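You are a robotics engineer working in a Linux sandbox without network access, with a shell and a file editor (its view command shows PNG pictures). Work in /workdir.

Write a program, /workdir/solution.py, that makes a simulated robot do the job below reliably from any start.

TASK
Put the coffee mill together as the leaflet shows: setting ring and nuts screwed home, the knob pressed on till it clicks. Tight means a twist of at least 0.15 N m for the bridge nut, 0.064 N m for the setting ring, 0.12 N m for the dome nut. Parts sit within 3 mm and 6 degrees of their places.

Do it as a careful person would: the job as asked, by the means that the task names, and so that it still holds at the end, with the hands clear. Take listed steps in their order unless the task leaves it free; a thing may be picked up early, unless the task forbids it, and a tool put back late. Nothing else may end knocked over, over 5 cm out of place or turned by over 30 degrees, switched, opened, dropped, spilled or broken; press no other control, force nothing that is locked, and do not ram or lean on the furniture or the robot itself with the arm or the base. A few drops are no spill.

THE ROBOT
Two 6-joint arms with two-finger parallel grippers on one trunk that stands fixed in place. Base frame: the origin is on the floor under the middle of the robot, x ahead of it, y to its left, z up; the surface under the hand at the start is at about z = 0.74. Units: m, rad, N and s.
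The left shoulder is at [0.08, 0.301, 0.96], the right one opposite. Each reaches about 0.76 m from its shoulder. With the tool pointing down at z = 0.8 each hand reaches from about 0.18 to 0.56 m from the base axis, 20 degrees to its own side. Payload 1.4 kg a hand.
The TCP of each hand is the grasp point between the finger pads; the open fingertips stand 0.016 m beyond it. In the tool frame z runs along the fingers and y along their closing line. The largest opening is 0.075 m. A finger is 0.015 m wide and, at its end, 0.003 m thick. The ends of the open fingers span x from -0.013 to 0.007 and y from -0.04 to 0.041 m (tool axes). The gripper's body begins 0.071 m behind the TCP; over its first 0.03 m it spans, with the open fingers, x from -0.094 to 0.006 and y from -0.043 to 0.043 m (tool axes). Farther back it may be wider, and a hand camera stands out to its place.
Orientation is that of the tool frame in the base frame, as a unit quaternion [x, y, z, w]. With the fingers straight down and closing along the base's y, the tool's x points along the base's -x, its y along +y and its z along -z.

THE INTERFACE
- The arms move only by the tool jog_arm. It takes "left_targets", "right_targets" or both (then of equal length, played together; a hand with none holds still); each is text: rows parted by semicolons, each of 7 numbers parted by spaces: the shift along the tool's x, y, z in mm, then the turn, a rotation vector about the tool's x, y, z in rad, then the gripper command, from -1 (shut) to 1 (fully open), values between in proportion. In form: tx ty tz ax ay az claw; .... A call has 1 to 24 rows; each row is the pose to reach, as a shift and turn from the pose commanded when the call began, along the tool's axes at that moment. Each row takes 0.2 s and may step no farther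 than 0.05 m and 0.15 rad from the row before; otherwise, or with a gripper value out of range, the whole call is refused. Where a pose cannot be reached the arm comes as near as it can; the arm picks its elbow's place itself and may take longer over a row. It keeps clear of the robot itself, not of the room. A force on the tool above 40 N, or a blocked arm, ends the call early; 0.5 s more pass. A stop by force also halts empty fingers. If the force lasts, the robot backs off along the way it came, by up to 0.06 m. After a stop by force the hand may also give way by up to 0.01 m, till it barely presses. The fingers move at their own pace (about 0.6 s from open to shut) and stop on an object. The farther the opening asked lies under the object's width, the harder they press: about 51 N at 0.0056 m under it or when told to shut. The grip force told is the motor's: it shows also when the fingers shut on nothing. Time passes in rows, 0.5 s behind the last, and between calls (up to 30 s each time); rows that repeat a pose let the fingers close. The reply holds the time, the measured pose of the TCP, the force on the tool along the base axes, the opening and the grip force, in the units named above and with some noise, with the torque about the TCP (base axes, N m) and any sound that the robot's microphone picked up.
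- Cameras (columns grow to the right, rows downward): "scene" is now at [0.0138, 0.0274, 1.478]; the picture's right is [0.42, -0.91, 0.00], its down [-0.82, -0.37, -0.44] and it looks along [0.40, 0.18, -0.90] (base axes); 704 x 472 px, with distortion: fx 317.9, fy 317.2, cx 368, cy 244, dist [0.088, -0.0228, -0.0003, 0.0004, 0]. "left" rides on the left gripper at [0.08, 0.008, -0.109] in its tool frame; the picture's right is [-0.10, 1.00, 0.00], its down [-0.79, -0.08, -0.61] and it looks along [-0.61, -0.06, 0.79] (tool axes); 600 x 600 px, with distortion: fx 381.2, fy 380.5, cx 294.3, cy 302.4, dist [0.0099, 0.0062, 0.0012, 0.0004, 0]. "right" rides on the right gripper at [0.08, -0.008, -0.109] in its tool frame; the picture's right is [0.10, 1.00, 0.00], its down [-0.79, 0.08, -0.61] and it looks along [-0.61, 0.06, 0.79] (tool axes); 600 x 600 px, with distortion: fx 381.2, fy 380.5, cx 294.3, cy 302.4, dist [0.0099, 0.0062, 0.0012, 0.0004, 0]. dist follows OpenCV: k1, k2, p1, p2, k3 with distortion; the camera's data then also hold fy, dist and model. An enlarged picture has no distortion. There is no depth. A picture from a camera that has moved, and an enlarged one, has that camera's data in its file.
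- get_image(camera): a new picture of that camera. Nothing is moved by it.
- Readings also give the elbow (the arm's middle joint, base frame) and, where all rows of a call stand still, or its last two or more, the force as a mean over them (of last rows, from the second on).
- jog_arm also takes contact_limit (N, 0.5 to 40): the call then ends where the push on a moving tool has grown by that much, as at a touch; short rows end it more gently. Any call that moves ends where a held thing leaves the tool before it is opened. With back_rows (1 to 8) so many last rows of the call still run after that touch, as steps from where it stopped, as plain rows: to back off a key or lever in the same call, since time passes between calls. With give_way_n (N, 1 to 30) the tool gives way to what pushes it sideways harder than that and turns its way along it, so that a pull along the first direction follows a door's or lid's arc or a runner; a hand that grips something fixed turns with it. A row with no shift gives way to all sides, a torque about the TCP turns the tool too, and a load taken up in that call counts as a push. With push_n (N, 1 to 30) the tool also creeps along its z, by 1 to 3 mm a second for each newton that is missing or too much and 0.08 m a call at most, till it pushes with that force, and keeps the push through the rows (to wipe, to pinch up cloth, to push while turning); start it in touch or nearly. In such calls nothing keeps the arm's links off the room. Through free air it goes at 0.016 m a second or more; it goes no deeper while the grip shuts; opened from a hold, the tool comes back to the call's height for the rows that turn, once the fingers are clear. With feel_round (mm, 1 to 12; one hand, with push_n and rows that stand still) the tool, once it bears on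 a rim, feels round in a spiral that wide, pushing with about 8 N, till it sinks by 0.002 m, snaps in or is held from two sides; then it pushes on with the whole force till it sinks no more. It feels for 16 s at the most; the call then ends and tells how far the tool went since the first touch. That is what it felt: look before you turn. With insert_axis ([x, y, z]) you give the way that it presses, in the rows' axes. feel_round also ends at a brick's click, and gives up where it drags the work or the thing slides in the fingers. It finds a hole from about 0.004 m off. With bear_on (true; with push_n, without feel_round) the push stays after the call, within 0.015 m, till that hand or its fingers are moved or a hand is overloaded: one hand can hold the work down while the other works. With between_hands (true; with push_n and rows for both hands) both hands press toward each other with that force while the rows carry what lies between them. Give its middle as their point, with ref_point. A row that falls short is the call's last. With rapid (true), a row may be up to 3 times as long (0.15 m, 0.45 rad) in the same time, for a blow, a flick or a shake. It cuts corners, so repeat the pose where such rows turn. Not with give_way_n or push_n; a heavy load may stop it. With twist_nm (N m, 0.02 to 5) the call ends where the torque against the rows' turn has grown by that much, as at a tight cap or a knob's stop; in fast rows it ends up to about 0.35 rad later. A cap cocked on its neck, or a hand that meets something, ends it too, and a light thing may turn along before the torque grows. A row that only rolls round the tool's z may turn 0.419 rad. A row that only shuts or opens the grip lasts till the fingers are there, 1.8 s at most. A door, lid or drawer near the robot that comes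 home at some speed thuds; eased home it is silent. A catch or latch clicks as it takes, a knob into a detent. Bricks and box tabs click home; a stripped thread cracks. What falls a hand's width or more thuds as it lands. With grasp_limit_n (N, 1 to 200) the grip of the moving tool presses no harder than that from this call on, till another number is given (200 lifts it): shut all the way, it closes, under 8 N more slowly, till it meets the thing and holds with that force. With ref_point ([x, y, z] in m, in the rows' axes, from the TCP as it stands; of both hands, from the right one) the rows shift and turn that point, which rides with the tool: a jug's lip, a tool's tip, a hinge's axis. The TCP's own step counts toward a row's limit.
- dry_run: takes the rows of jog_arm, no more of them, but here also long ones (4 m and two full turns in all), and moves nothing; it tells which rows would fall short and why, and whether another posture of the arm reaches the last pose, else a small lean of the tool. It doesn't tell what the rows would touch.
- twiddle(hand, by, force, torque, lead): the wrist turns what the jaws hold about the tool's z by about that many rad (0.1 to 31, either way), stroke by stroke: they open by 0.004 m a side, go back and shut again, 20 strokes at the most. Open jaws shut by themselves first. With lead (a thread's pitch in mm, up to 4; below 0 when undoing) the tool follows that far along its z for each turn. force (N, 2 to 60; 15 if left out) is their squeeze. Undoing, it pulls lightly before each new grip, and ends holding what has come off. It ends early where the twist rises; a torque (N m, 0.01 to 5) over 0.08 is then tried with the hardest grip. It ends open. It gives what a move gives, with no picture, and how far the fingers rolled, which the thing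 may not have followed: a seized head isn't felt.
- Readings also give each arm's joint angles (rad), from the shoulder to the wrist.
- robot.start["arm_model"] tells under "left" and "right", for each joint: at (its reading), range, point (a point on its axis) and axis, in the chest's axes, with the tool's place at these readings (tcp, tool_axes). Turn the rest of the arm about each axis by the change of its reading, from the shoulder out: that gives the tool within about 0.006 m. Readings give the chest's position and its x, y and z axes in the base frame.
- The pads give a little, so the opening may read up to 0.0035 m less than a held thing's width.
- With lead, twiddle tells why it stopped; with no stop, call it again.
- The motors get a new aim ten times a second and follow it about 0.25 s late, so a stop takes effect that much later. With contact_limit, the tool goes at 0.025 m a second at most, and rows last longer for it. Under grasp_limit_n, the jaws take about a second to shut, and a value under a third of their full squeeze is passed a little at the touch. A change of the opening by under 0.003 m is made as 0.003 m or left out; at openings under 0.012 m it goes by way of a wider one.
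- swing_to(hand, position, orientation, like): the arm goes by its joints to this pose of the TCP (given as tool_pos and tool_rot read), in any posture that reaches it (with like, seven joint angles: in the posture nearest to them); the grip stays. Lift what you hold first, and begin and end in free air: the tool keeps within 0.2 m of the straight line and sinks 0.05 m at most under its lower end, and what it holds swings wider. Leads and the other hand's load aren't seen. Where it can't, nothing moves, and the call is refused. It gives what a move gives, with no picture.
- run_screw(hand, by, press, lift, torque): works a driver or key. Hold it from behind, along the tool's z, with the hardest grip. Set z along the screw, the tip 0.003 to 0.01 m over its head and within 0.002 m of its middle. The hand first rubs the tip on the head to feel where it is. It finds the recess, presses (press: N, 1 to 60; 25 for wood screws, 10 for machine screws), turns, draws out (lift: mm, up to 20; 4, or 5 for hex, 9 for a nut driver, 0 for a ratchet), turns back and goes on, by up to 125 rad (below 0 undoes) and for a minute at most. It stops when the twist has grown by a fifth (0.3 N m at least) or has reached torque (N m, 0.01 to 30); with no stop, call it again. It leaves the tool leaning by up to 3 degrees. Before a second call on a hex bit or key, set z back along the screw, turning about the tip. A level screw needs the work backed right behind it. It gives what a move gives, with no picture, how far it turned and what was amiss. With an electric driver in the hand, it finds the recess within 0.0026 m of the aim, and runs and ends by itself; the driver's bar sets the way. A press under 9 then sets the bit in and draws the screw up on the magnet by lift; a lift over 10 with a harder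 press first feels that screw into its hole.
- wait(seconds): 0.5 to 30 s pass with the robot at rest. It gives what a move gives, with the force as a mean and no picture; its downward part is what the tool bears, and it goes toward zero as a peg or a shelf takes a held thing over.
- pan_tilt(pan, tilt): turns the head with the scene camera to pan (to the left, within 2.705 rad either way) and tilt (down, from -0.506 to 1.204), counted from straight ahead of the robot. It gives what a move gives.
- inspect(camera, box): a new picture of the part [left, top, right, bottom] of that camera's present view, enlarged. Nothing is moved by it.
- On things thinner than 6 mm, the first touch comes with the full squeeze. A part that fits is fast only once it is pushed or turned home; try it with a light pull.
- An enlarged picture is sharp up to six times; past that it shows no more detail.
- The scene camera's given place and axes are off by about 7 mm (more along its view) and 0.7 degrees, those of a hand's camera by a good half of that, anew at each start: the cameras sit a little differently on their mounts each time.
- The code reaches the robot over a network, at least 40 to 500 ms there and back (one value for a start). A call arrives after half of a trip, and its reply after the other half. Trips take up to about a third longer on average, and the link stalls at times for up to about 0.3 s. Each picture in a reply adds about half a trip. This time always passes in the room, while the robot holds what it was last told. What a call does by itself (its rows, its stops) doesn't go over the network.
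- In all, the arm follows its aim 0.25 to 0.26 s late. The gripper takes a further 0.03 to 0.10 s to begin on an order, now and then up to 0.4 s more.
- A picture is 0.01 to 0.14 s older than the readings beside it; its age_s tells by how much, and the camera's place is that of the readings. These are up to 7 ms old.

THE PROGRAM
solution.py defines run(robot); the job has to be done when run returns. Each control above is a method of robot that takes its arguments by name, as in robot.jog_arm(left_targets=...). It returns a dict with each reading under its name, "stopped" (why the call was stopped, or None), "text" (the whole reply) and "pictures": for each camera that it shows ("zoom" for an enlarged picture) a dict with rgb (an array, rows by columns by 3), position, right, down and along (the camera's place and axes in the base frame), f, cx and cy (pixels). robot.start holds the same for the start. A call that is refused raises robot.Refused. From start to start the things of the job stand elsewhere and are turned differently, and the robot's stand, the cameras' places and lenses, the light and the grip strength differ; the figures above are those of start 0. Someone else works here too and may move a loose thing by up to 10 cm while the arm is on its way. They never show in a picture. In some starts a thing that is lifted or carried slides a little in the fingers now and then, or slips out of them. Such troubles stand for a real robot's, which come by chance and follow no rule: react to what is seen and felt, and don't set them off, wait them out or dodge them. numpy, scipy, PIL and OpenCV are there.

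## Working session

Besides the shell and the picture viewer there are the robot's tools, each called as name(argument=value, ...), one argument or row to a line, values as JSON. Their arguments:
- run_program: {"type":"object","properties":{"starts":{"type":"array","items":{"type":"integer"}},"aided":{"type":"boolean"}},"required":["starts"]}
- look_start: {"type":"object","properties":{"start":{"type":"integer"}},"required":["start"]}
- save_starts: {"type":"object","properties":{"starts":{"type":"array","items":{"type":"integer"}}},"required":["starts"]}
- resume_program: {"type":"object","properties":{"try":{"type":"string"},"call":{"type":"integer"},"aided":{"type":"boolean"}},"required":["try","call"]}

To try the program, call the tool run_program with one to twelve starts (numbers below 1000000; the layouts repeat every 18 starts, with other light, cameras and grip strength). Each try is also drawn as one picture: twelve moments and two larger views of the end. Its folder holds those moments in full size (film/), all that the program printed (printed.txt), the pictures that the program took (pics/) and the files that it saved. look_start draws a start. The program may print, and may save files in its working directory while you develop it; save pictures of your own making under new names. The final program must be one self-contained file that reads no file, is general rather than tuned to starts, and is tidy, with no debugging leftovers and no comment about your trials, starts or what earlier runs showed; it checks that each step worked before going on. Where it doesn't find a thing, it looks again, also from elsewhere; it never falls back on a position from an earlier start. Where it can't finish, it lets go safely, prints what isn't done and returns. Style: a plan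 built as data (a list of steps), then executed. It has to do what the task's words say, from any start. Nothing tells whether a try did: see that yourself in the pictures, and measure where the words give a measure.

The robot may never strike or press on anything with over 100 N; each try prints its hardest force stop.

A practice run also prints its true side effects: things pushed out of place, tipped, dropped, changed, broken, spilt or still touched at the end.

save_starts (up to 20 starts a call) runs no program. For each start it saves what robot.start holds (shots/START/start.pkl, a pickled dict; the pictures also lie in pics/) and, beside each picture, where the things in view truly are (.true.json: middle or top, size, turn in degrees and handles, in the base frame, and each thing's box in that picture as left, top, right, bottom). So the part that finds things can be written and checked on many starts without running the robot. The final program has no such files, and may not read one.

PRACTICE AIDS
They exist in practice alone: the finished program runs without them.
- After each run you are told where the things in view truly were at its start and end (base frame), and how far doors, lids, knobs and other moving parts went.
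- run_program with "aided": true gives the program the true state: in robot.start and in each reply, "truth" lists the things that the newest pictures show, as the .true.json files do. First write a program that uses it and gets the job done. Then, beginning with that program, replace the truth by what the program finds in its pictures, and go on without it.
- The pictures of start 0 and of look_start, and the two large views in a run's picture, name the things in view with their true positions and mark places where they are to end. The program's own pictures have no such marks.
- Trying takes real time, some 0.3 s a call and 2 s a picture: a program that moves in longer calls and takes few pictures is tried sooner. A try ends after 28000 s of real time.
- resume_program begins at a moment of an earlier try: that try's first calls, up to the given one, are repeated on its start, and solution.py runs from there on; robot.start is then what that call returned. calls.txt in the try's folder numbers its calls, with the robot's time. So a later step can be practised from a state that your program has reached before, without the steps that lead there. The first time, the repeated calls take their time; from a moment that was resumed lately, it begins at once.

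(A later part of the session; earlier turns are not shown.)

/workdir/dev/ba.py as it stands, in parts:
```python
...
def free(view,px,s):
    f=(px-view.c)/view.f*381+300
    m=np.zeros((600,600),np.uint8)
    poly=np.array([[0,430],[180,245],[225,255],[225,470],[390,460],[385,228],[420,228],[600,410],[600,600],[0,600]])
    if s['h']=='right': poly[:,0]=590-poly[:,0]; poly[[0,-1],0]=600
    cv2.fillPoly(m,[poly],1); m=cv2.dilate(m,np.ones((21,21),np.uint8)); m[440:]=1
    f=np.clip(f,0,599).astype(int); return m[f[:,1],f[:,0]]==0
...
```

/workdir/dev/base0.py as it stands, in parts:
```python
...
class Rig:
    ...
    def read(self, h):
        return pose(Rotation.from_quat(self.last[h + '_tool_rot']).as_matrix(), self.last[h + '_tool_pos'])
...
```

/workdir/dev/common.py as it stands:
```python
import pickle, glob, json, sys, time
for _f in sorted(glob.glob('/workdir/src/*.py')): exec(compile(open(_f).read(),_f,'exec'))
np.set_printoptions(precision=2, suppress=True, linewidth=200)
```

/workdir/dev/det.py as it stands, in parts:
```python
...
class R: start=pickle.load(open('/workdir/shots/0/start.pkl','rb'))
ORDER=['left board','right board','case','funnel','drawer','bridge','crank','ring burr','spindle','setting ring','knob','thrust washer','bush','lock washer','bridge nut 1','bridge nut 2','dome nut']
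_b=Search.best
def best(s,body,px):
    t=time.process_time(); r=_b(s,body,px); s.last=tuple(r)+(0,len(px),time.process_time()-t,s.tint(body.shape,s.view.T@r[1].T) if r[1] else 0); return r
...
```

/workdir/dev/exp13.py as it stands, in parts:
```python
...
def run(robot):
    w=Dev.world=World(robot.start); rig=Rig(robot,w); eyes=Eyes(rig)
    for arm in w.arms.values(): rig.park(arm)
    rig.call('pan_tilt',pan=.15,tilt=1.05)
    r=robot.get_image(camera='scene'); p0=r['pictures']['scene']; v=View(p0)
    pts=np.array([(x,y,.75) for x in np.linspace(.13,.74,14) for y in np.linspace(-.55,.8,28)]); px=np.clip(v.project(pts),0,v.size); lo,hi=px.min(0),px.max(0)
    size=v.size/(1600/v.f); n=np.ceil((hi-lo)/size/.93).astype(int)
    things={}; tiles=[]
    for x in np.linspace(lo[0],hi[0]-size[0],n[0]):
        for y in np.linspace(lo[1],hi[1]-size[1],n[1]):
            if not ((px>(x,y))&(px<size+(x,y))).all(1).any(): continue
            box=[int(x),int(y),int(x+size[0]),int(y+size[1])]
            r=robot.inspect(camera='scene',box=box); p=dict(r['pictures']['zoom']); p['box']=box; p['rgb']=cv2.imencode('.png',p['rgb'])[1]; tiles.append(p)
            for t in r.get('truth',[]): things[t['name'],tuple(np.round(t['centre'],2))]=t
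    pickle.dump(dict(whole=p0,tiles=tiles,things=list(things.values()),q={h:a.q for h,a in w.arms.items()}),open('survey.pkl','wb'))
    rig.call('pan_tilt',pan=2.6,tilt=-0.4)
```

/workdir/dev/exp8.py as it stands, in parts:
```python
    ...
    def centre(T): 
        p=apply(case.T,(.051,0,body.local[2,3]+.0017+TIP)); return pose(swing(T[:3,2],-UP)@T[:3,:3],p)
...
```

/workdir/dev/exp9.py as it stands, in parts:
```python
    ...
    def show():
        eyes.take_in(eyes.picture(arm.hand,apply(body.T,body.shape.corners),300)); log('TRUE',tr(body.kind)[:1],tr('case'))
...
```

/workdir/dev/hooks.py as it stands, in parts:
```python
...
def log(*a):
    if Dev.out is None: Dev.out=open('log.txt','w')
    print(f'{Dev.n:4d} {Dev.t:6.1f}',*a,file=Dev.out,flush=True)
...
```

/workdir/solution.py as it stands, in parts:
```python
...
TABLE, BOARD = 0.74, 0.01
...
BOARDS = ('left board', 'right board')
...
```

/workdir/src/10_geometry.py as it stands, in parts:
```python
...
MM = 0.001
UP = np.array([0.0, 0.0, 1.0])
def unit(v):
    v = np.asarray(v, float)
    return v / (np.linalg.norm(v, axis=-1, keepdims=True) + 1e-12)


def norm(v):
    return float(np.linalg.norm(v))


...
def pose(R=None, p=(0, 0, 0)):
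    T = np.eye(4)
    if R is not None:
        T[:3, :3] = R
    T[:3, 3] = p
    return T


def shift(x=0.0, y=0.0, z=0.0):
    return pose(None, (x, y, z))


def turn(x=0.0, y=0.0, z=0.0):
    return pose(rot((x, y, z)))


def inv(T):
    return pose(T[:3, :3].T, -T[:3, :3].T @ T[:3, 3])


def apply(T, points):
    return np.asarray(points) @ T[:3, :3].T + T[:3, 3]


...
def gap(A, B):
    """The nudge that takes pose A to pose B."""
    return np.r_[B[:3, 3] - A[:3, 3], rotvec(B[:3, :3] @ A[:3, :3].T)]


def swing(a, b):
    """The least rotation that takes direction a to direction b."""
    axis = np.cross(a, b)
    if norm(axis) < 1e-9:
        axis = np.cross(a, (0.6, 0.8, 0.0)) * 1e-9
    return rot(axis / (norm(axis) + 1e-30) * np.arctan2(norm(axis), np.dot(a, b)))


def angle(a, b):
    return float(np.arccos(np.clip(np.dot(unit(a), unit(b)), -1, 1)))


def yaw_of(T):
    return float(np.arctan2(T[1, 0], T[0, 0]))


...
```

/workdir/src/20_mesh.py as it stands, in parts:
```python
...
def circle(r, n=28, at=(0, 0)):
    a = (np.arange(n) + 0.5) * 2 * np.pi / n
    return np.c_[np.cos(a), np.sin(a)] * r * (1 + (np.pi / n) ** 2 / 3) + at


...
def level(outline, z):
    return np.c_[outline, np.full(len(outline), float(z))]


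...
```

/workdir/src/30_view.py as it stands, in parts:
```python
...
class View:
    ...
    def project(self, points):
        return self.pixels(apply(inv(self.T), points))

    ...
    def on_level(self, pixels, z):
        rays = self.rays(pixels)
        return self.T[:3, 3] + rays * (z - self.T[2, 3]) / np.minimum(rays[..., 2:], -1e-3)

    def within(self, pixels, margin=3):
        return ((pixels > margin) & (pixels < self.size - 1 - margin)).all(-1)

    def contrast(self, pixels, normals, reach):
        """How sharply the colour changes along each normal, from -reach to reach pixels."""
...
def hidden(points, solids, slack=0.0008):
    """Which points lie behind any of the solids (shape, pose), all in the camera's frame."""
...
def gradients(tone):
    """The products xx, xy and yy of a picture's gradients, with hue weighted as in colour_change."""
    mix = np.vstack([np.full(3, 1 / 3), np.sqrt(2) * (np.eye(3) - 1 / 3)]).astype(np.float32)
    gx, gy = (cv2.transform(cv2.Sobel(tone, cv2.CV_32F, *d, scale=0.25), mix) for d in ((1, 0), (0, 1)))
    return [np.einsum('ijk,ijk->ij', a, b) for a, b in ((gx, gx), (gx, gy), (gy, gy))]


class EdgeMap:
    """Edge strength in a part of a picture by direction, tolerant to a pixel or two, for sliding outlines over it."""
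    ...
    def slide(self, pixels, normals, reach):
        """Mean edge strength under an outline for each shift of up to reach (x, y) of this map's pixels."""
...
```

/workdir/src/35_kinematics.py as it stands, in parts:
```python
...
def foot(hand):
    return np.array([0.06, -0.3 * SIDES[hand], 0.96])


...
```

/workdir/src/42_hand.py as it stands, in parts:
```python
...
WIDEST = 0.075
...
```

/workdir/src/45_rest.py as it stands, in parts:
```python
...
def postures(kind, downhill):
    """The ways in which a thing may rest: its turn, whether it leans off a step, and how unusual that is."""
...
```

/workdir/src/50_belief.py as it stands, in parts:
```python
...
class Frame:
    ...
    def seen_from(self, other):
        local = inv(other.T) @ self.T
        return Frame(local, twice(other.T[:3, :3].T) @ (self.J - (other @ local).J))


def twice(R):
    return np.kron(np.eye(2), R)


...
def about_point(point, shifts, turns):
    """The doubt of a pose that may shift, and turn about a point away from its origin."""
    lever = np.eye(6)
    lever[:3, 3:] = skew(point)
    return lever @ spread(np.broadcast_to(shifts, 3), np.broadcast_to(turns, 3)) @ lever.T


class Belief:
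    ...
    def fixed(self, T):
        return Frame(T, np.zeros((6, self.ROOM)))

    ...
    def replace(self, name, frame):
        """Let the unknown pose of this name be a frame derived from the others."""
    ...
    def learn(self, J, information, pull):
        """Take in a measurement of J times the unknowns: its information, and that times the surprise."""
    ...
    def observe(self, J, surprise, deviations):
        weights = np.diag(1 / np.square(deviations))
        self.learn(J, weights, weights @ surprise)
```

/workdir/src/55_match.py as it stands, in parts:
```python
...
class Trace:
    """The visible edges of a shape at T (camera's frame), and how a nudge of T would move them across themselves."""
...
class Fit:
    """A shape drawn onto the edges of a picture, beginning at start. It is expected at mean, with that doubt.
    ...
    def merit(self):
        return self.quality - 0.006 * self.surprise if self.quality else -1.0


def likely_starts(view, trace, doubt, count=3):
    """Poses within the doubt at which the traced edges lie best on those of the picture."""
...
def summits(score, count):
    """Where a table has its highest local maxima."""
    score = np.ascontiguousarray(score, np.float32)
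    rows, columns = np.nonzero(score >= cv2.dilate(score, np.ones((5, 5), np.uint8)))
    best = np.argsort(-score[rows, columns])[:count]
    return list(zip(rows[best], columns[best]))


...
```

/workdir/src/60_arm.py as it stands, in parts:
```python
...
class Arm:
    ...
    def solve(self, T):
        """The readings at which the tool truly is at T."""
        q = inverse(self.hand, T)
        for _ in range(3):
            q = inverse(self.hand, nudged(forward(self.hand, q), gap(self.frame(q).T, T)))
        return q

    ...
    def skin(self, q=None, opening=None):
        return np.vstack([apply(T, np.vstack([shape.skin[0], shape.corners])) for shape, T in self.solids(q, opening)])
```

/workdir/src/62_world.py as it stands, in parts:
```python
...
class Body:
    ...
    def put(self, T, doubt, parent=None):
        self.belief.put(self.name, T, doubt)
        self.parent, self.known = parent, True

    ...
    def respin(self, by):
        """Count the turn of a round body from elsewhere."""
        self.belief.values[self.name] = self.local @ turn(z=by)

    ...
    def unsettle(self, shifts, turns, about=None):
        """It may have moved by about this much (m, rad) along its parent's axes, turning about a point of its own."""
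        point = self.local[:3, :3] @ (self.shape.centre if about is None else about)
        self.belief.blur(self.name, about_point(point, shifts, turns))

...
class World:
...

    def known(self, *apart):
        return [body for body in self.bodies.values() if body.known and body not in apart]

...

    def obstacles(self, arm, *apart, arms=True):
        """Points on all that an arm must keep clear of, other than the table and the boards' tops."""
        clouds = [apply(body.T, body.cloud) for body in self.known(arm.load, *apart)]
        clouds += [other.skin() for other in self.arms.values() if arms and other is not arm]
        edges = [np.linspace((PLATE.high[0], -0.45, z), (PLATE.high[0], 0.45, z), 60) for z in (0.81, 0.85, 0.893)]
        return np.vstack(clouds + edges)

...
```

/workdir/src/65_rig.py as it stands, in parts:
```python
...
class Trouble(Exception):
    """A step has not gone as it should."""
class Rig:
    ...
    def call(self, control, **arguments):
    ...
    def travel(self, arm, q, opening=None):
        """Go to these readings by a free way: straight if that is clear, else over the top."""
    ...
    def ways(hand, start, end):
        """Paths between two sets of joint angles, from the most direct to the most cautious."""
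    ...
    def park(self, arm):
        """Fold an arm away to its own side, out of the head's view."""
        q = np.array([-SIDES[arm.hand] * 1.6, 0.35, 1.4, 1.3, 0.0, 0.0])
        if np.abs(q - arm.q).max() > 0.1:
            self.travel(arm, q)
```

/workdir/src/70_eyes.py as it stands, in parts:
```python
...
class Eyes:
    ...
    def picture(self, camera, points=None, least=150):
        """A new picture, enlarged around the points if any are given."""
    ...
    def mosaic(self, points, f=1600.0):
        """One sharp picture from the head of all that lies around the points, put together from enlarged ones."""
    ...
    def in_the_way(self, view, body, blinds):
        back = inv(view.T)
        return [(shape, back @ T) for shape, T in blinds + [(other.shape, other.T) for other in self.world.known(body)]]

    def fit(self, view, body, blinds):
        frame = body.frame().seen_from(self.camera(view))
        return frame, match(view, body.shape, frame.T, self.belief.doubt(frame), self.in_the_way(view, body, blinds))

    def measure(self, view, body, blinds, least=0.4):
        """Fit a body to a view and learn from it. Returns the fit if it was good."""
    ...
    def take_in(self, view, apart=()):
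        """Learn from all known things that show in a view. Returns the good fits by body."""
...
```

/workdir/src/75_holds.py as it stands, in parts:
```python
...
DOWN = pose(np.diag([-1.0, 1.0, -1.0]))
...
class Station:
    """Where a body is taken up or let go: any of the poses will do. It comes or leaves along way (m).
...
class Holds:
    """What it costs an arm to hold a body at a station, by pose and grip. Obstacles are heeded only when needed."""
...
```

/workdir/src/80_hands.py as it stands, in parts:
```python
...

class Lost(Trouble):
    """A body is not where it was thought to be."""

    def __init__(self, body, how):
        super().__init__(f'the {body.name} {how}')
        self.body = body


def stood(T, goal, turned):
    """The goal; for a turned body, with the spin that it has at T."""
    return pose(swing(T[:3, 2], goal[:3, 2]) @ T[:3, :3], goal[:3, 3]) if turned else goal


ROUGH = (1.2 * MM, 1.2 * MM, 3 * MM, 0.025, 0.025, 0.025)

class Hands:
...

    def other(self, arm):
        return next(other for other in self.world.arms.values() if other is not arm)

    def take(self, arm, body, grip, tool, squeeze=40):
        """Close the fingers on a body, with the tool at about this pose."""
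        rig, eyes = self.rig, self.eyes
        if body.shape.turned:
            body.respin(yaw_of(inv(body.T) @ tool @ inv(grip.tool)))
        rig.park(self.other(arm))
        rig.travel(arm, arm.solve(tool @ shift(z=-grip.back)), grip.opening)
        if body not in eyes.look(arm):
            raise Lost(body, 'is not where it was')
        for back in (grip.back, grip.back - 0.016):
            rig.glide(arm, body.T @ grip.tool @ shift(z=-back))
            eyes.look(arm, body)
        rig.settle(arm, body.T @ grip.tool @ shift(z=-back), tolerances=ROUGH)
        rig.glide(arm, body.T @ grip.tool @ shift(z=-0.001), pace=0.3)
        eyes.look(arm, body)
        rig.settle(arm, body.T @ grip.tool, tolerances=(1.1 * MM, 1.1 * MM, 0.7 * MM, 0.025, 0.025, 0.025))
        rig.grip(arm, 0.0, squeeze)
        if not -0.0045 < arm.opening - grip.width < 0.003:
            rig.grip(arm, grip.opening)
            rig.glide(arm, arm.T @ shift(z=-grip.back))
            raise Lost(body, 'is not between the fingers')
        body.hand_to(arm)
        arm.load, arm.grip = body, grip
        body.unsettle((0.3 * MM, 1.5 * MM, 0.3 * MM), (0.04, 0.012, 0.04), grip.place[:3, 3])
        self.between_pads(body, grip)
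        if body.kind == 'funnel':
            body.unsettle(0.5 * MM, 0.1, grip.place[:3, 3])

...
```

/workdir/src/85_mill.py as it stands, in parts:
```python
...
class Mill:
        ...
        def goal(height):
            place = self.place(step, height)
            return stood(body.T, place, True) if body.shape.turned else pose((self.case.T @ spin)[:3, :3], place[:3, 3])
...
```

```bash
cd /workdir
cat > src/72_search.py <<'E'
# ---------------------------------------------------------------- finding things in a picture

# The materials' colours (see hues) less that of the table, and how much they vary.
COLOURS = {'table': ((0, 0, 0), (0.035, 0.04, 0.25)), 'pine': ((-0.11, -0.02, 0.1), (0.03, 0.04, 0.25)),
           'paper': ((-0.21, -0.31, 0.25), (0.05, 0.06, 0.25)), 'black': ((-0.2, -0.33, -0.75), (0.06, 0.08, 0.35)),
           'brass': ((0.12, 0.7, -0.4), (0.13, 0.27, 0.5)), 'copper': ((0.32, 0.27, -0.3), (0.1, 0.15, 0.4)),
           'oak': ((0.08, 0.08, -0.55), (0.05, 0.07, 0.33)), 'red': ((0.67, -0.26, -0.64), (0.14, 0.08, 0.35)),
           'steel': ((-0.13, -0.2, -0.1), (0.1, 0.15, 0.5)), 'walnut': ((0.14, -0.02, -0.95), (0.1, 0.15, 0.45))}
# The part of the room in which things are looked for: least and greatest x and y.
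WORKPLACE = np.array([(0.13, -0.55), (0.74, 0.8)])


def first(item):
    return item[0]


def hues(rgb):
    """The logarithms of red over green, of green over blue, and of green."""
    return cv2.transform(np.log(rgb.astype(np.float32) + 6), np.array([(1.0, -1, 0), (0, 1, -1), (0, 1, 0)]))


def density(colours, material):
    mean, deviations = np.float32(COLOURS[material])
    return np.exp(-0.5 * (((colours - mean) / deviations) ** 2).sum(-1)) / deviations.prod()


class Palette:
    """A small copy of a view: how much each pixel looks like each material, and which pixels are not yet explained."""

    def __init__(self, world, view, blinds):
        self.world, self.view = world, view
        zoom = view.f * max(-view.T[2, 2], 0.5) / (view.T[2, 3] - TABLE)
        self.scale = min(1.0, 500 / zoom)
        self.zoom = zoom * self.scale
        small = cv2.resize(view.rgb, None, fx=self.scale, fy=self.scale, interpolation=cv2.INTER_AREA)
        self.free = cv2.erode(np.uint8(small.any(-1)), np.ones((3, 3)))
        self.cover(blinds + [(body.shape, body.T) for body in world.known() if body.kind not in BOARDS])
        colours = hues(small)
        colours -= self.cast(colours) if self.free.any() else 0
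        densities = {material: density(colours, material) for material in COLOURS}
        wood = densities['table'] + densities['pine']
        self.likeness = {material: d / (wood + d * (material != 'pine') + 3) for material, d in densities.items()}
        top = cv2.morphologyEx(np.uint8(wood > 150), cv2.MORPH_OPEN, np.ones((9, 9)))
        if top.any():
            cv2.fillConvexPoly(top, cv2.convexHull(cv2.findNonZero(top)), 1)
            self.free &= cv2.dilate(top, np.ones((13, 13)))
        xx, xy, yy = gradients(np.log(np.float32(small) + 25))
        self.edginess = np.dstack([xx, xy, yy]) * ((xx + yy) / ((xx + yy) ** 2 + 0.13 ** 4))[..., None]

    def cover(self, solids):
        """Nothing else is to be found where these solids show."""
        for shape, T in solids:
            tris = apply(inv(self.view.T) @ T, shape.tris)
            for tri in np.clip(self.view.pixels(tris[tris[..., 2].min(1) > 0.005]) * self.scale, -5000, 5000):
                cv2.fillConvexPoly(self.free, np.int32(np.rint(tri)), 0)

    def cast(self, colours):
        """The table's colour in this light."""
        rows, columns = (each[::7] for each in np.nonzero(self.free))
        ground = self.view.on_level(np.c_[columns, rows] / self.scale, TABLE)
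        outward = (np.abs(ground[:, :2] - WORKPLACE.mean(0)) / np.ptp(WORKPLACE, axis=0)).max(1)
        middle = np.argsort(outward)[:max((outward < 0.5).sum() // 2, 50)]
        seen = colours[rows[middle], columns[middle]]
        pine = 0.02 + 0.96 * (self.world.floor(ground[middle]) > TABLE) if all(self.world[b].known for b in BOARDS) else 0.5
        return max((np.median(seen, 0) + (redder, 0, 0) for redder in np.arange(-0.04, 0.14, 0.01)), key=lambda cast:
                   np.log(pine * density(seen - cast, 'pine') + (1 - pine) * density(seen - cast, 'table') + 30).sum())

    def likely_pixels(self, body):
        """Where a body's colours gather and, unless it is large, edges run all ways."""
        shape = body.shape

        def gathered(values):
            return cv2.GaussianBlur(np.float32(values), (0, 0), np.sqrt(shape.area.sum()) * self.zoom / 6.5)

        score = gathered(self.free * np.max([self.likeness[material] for material in set(shape.paint)], 0))
        if body.kind not in FACING:
            xx, xy, yy = gathered(self.edginess * cv2.erode(self.free, np.ones((5, 5)))[..., None]).transpose(2, 0, 1)
            score = (score + 0.05) * (xx + yy - np.hypot(xx - yy, 2 * xy))
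        peaks = [at for at in summits(score, 4 if shape.radius > 0.07 else 8) if score[at] > score.max() / 20]
        if body.kind in BOARDS:
            peaks = sorted(peaks[:2], key=lambda at: at[1], reverse=body.kind == 'right board')[:1]
        return (np.reshape(peaks, (-1, 2))[:, ::-1] + 0.5) / self.scale - 0.5

    def tint(self, shape, T):
        """How well the picture's colours go with a shape at T, from 0 to 1."""
        points, which = apply(T, shape.skin[0]), shape.skin[1]
        facing = np.maximum((unit(self.view.T[:3, 3] - points) * (shape.normals[which] @ T[:3, :3].T)).sum(1), 0)
        pixels = self.view.project(points)
        columns, rows = np.clip((pixels + 0.5) * self.scale, 0, np.array(self.free.shape[::-1]) - 1).astype(int).T
        like = sum(self.likeness[material][rows, columns] * (shape.paint[which] == material) for material in set(shape.paint))
        shown = facing * self.view.within(pixels) * self.free[rows, columns]
        return float(like @ shown / max(shown.sum(), 0.6 * facing.sum()))


@dataclasses.dataclass
class Rest:
    """A way in which a shape may lie; by how much its height and tilt may differ from that, and how unusual it is."""
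    shape: Shape
    middle: np.ndarray
    turn: np.ndarray
    rise: float
    tilt: float
    odd: float

    @property
    def T(self):
        return shift(*self.middle) @ self.turn @ shift(*-self.shape.centre)

    def doubt(self, aside):
        return about_point(apply(self.turn, self.shape.centre), (aside, aside, self.rise), (self.tilt, self.tilt, 0.2))


Find = collections.namedtuple('Find', 'merit fit rest')


class Search:
    """Finds things in a view. Colour suggests where to look; the outline tells what lies there, and how."""

    def __init__(self, eyes, view, by_colour=True):
        self.eyes, self.world, self.view, self.blinds = eyes, eyes.world, view, eyes.blinds(view)
        self.palette = Palette(self.world, view, self.blinds) if by_colour else None

    def tint(self, shape, T):
        return self.palette.tint(shape, T) if self.palette else 1.0

    def rests(self, body, pixel):
        """The ways in which a body may lie with its middle at a pixel."""
        world, view, shape = self.world, self.view, body.shape
        spot = view.on_level(pixel, TABLE + BOARD / 2 + min(shape.centre[2], 0.02))
        ring = level(circle(shape.radius + 0.004, 16), 0) * (shape.radius < 0.1)
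        floors = world.floor(spot + ring)
        downhill = (floors.max() - floors) @ ring
        fixtures = [apply(world[name].T, world[name].cloud) for name in BOARDS if world[name].known and body.kind in ON_RESTS]
        spot = view.on_level(pixel, TABLE + BOARD + REST + shape.centre[2])
        raised = any(np.linalg.norm((points - spot)[:, :2], axis=1).min() < 0.6 * shape.radius for points in fixtures)
        for T, leaning, odd in postures(body.kind, downhill):
            height = -apply(T, shape.corners - shape.centre)[:, 2].min()
            floor = TABLE if leaning else world.floor(view.on_level([pixel], TABLE + BOARD + height))[0] + REST * raised
            tilt = 0.12 if norm(downhill) or abs(T[2, 2]) < 0.9 else 0.04 if body.kind in ON_RESTS else 0.01
            yield Rest(shape, view.on_level(pixel, floor + height), T, 0.005 if norm(downhill) else 0.0007, tilt, odd)

    def guesses(self, body, pixel, reach):
        """Each rest near a pixel, slid to where its outline lies best on the picture's edges, with a score."""
        view, shape, found = self.view, body.shape, []
        rests = list(self.rests(body, pixel))
        size = shape.radius * view.f / max(apply(inv(view.T), rests[0].middle)[2], 0.05)
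        scale = min(1.0, (36 if shape.radius > 0.05 else 22) / size)
        edges = EdgeMap(view, pixel - 2 * size, pixel + 2 * size, scale)
        span = int(reach * size * scale) + 1
        for rest in rests:
            trace = Trace(view, shape, inv(view.T) @ rest.T, (), 60)
            if len(trace.points) > 15:
                score = edges.slide(trace.pixels, trace.normals, (span, span))
                at = np.unravel_index(score.argmax(), score.shape)
                rest.middle = view.on_level(pixel + (np.array(at[::-1]) - span) / scale, rest.middle[2])
                found.append((score[at] + 0.3 * min(self.tint(shape, rest.T), 0.6) - rest.odd, rest, 1.6 / scale))
        return sorted(found, key=first, reverse=True)

    def best(self, body, pixels):
        """The best find of a body near any of the pixels."""
        view, shape, belief, camera = self.view, body.shape, self.world.belief, self.eyes.camera(self.view)
        others, axes = self.eyes.in_the_way(view, body, self.blinds), twice(view.T[:3, :3].T)

        def fitted(rest, start, width):
            frame = belief.fixed(rest.T).seen_from(camera)
            fit = Fit(view, shape, start, frame.T, axes @ rest.doubt(0.02) @ axes.T + belief.doubt(frame), others, width)
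            colour = min(1.0, 0.25 + 5 * shape.radius + 1.6 * self.tint(shape, view.T @ fit.T))
            return Find((fit.merit() - rest.odd) * colour, fit, rest)

        rough = sorted((guess for pixel in pixels for guess in self.guesses(body, pixel, 0.8)[:1]), key=first, reverse=True)
        finds = [fitted(rest, inv(view.T) @ rest.T, width) for score, near, _ in rough[:3] if score > rough[0][0] - 0.15
                 for _, rest, width in self.guesses(body, view.project(near.middle), 0.25)[:6]]
        best = max(finds, key=first, default=Find(0.0, None, None))
        if best.merit > 0.2:
            starts, width = likely_starts(view, best.fit.trace, axes @ best.rest.doubt(0.1 * shape.radius) @ axes.T / 6)
            best = max([best] + [fitted(best.rest, start, width) for start in starts], key=first)
        return best

    def find(self, body):
        """Look for a body all over the view, and learn its pose if it is there."""
        find = self.best(body, self.palette.likely_pixels(body))
        if find.merit > 0.45:
            self.adopt(body, find)
            self.palette.cover([] if body.kind in BOARDS else [(body.shape, body.T)])

    def adopt(self, body, find):
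        body.put(find.rest.T, find.rest.doubt(0.02))
        self.world.belief.learn(body.frame().seen_from(self.eyes.camera(self.view)).J, find.fit.information, find.fit.pull)
        self.world.keep_above_floor(body)
        self.view.T = self.eyes.camera(self.view).T
E
cat > src/78_finder.py <<'E'
# ---------------------------------------------------------------- looking for things

class Lost(Trouble):
    """A body is not where it was thought to be."""

    def __init__(self, body, how):
        super().__init__(f'the {body.name} {how}')
        self.body = body


def table_grid(step):
    return np.array([(*spot, TABLE) for spot in itertools.product(*map(np.arange, *WORKPLACE + step / 2, (step, step)))])


class Finder:
    """Looks for things with the head, and with the hands where the head does not see them."""

    def __init__(self, rig, eyes):
        self.rig, self.eyes, self.world = rig, eyes, rig.world

    def missing(self):
        """The things that are not known, in the order in which they are best looked for."""
        return sorted((body for body in self.world.bodies.values() if not body.known), key=lambda body: -body.shape.radius)

    def search(self, view):
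        """Learn from all that is known in a view, forget what should show in it and does not, and look for the rest."""
        fits, blinds = self.eyes.take_in(view), self.eyes.blinds(view)
        for body in self.world.known(*fits):
            if not body.parent and body.kind != 'leaflet' and self.eyes.share_shown(view, body, blinds) > 0.8:
                body.known = False
        search = Search(self.eyes, view)
        for body in self.missing():
            if body.kind not in FACING or body.kind in BOARDS and view.camera == 'scene':
                search.find(body)

    def survey(self):
        """Look over the whole table with the head."""
        rig, eyes, leaflet = self.rig, self.eyes, self.world['leaflet']
        for arm in self.world.arms.values():
            if not arm.load:
                rig.park(arm)
        rig.call('pan_tilt', pan=0.15, tilt=1.05)
        whole = eyes.picture('scene')
        if not (leaflet.known and eyes.measure(whole, leaflet, eyes.blinds(whole))):
            leaflet.known = False
            Search(eyes, whole).find(leaflet)
        self.search(eyes.mosaic(table_grid(0.02)))

    def view_of(self, arm, point, distance, azimuths=np.arange(24) * np.pi / 12):
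        """Move a hand so that its camera looks at a point from one of these sides. Returns its picture, or None."""
        world = self.world
        solids = [(body.shape, body.T) for body in world.known() if norm(apply(body.T, body.shape.centre) - point) > 0.03]
        cameras = [shift(*point) @ turn(z=azimuth) @ turn(y=slant) @ shift(z=distance) @ DOWN @ turn(z=np.pi / 2 + roll)
                   for azimuth in azimuths for slant in (0.4, 0.65, 0.9, 1.1) for roll in (np.pi - 0.4, np.pi, np.pi + 0.4)]
        cameras = [T for T in cameras if not hidden(apply(inv(T), [point]), [(s, inv(T) @ at) for s, at in solids])[0]]
        if not cameras:
            return None
        grip = types.SimpleNamespace(tool=inv(arm.mount), opening=WIDEST, back=-0.02, cost=0.0)
        holds = Holds(world, arm, Station(cameras, 0 * UP), [grip], world.obstacles(arm, arms=False))
        if (at := holds.best()) is None:
            return None
        self.rig.park(world.other(arm))
        self.rig.travel(arm, arm.solve(holds.tools[at]), WIDEST)
        return self.eyes.picture(arm.hand)

    def seek(self, body):
        """Find a body: from the head, then with a hand wherever the head's view is blocked, then all over."""
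        world, eyes = self.world, self.eyes
        if not body.known:
            self.survey()
        if body.known:
            return
        head, spots = inv(eyes.whole['scene'].told), table_grid(0.015)
        solids = [(other.shape, head @ other.T) for other in world.known() if other.kind not in FACING]
        wanted = 0.05 + hidden(apply(head, spots), solids) * (cKDTree(world.obstacles(None, arms=False)).query(spots)[0] > 0.012)
        near = cKDTree(spots).query_ball_point(spots, 0.13)
        for _ in range(9):
            k = np.argmax([wanted[each].sum() for each in near])
            spot = np.average(spots[near[k]], 0, wanted[near[k]] ** 2)
            wanted[near[k]] *= 0.1
            arm = min(world.arms.values(), key=lambda arm: norm(foot(arm.hand) - spot) + bool(arm.load))
            if not world.other(arm).load and (view := self.view_of(arm, spot + UP * 0.015, 0.25)):
                self.search(view)
            if body.known:
                return
        raise Trouble(f'the {body.name} is nowhere to be seen')

    def confirm(self, arm, body):
        """Look closely at a body with a hand that is over it. Tells whether it lies about as was thought."""
        eyes, before = self.eyes, body.T
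        wide = eyes.picture(arm.hand)
        seen = body in eyes.take_in(wide)
        view = eyes.picture(arm.hand, apply(body.T, body.shape.corners), 200)
        fit = eyes.take_in(view).get(body)
        if body.shape.turned and not body.parent and (seen or fit):
            search = Search(eyes, view, by_colour=False)
            find = search.best(body, [view.project(apply(body.T, body.shape.centre))])
            if find.merit > max(fit.quality + 0.04 if fit else 0, 0.5):
                search.adopt(body, find)
        elif not (seen or fit):
            body.known = False
            Search(eyes, wide).find(body)
        if not body.known:
            raise Lost(body, 'is not where it was')
        moved = gap(*(T @ shift(*body.shape.centre) for T in (stood(body.T, before, body.shape.turned), body.T)))
        return norm(moved[:3]) < 0.007 and abs(moved[2]) < 0.004 and norm(moved[3:]) < 0.1

    def face_case(self):
        """From above the case looks the same when turned half round. See from the sides where its opening is."""
        eyes, case, votes = self.eyes, self.world['case'], []
        for arm in reversed(self.world.arms.values()):
            sides = yaw_of(case.T) + np.add.outer((-np.pi / 2, np.pi / 2), (-0.6, -0.3, 0, 0.3, 0.6)).ravel()
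            view = self.view_of(arm, apply(case.T, (0, 0, 0.04)), 0.26, sides)
            if view and case in eyes.take_in(view):
                view = eyes.picture(arm.hand, apply(case.T, case.shape.corners))
                eyes.take_in(view)
                votes.append(preference(view, case.shape, [inv(view.T) @ case.T @ turn(z=half) for half in (0, np.pi)],
                                        eyes.in_the_way(view, case, eyes.blinds(view))))
        if abs(sum(votes)) < 0.1:
            raise Lost(case, 'does not show its opening')
        case.respin(np.pi * (sum(votes) < 0))
E
cat >> src/55_match.py <<'E'


def preference(view, shape, poses, others):
    """By how much the edges that only the first of two poses has are seen better than those that only the second has."""
    traces, seen = [Trace(view, shape, T, others, 700) for T in poses], []
    for trace, other in (traces, traces[::-1]):
        own = cKDTree(other.pixels).query(trace.pixels)[0] > 2 * MM * trace.zoom
        if own.sum() < 5:
            return 0.0
        offsets, strengths = peaks(view.contrast(trace.pixels[own], trace.normals[own], 6))
        seen.append((strengths * np.exp(-0.5 * (offsets / (0.6 * MM * trace.zoom)) ** 2)).max(1).mean())
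    return seen[0] - seen[1]
E
python3 - <<'E'
def sub(f,*pairs):
    s=open('/workdir/src/'+f).read()
    for a,b in zip(pairs[::2],pairs[1::2]):
        assert s.count(a)==1,(f,a,s.count(a)); s=s.replace(a,b)
    open('/workdir/src/'+f,'w').write(s)
def cut(f,a,b,new=''):
    s=open('/workdir/src/'+f).read(); i=s.index(a); j=s.index(b,i) if b else len(s)
    open('/workdir/src/'+f,'w').write(s[:i]+new+s[j:])
import inspect
open('/workdir/dev/ed.py','w').write('''def sub(f,*pairs):
    f='/workdir/'+('' if '/' in f else 'src/')+f; s=open(f).read()
    for a,b in zip(pairs[::2],pairs[1::2]):
        assert s.count(a)==1,(f,a,s.count(a)); s=s.replace(a,b)
    open(f,'w').write(s)
def cut(f,a,b,new=''):
    f='/workdir/'+('' if '/' in f else 'src/')+f; s=open(f).read(); i=s.index(a); j=s.index(b,i) if b else len(s)
    open(f,'w').write(s[:i]+new+s[j:])
''')
cut('80_hands.py','class Lost','ROUGH =')
cut('80_hands.py','    def other(','    def take(')
sub('10_geometry.py','def angle(a, b):','''def stood(T, goal, turned):
    """The goal; for a turned body, with the spin that it has at T."""
    return pose(swing(T[:3, 2], goal[:3, 2]) @ T[:3, :3], goal[:3, 3]) if turned else goal


def angle(a, b):''')
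sub('62_world.py','    def known(self, *apart):','''    def other(self, arm):
        return next(other for other in self.arms.values() if other is not arm)

    def known(self, *apart):''',
'    def obstacles(self, arm','''    def keep_above_floor(self, body):
        """A body that seems sunk into the table or a board lies that much higher."""
        points = apply(body.T, body.shape.corners)
        sunk = (self.floor(points, -0.003) - points[:, 2]).max()
        if sunk > 0.0015 and body.kind not in FACING:
            self.belief.observe(body.frame().J[2:3], np.array([sunk]), [0.0015])
            body.unsettle(1.5 * MM, 0)

    def obstacles(self, arm''',
'self.known(arm.load, *apart)','self.known(arm and arm.load, *apart)')
sub('70_eyes.py','    def fit(self, view, body, blinds):','''    def share_shown(self, view, body, blinds):
        """How much of a body is within a view and not hidden by anything else."""
        points = apply(inv(view.T) @ body.T, body.shape.skin[0][::4])
        return np.mean(view.within(view.pixels(points)) & ~hidden(points, self.in_the_way(view, body, blinds), 0.004))

    def fit(self, view, body, blinds):''')
E
sed -i 's/^def best(s,body,px):/def best(s,body,px):/' dev/det.py; python3 dev/det.py 113 115; cat dev/draw18.py
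```

```text
leaflet 0.94 0.94 [0. 0.]
== 113 [-10.29   2.32  -0.  ] 12 s
case           m0.77 q0.77 c0.83 n4 0.8s [ 2.  0. -1.] tilt 0/0 yaw -180
funnel         m0.54 q0.57 c0.77 n8 0.4s [-0.  0. -0.] tilt 14/13 yaw 0
leaflet 0.95 0.98 [-0.  0.]
== 115 [-1.3  -1.97  0.  ] 11 s
dome nut       m0.91 q0.95 c0.57 n8 0.4s [0. 1. 1.] tilt 11/0 yaw 0
import sys; sys.path.insert(0,'/workdir/dev')
from lay2 import *
import cv2
S=235; W,H=int(1.15*S),int(.66*S)
def px(p): return (int((.7-p[1])*S*16),int((.72-p[0])*S*16))
def rect(im,c,sz,yaw,col,th=1):
    R=np.array([[np.cos(yaw),-np.sin(yaw)],[np.sin(yaw),np.cos(yaw)]]); P=[c[:2]+R@(np.array(s)*sz[:2]/2) for s in((1,1),(-1,1),(-1,-1),(1,-1))]
    cv2.polylines(im,[np.array([px(p) for p in P])],True,col,th,cv2.LINE_AA,4); return R
def draw(s):
    im=np.full((H,W,3),255,np.uint8); cv2.rectangle(im,(0,0),(W-1,H-1),(0,0,0)); rect(im,np.array([.025,0]),np.array([.25,.9]),0,(90,90,90))
    for y in(.3,-.3): cv2.circle(im,px((.06,y)),int(.42*S*16),(215,215,215),1,cv2.LINE_AA,4)
    for t in things(s):
        c=np.array(t['centre']); col={'mill case':(0,0,200),'grounds drawer':(0,140,0)}.get(t['name'],(0,160,220) if 'board' in t['name'] else (200,0,0))
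        R=rect(im,c,np.array(t['size']),np.radians(t['yaw']),col)
        if t['name'] in('mill case','grounds drawer'): cv2.line(im,px(c),px(c[:2]+R@(0,-.09)),col,1,cv2.LINE_AA,4)
    cv2.putText(im,str(s),(3,14),0,.5,(0,0,0)); return im
def sheet(ims): cv2.imwrite('/tmp/m.png',np.vstack([np.hstack((ims+[ims[0]*0]*2)[k:k+5]) for k in range(0,20,5)]))
if __name__=='__main__': sheet([draw(s) for s in range(18)])
```

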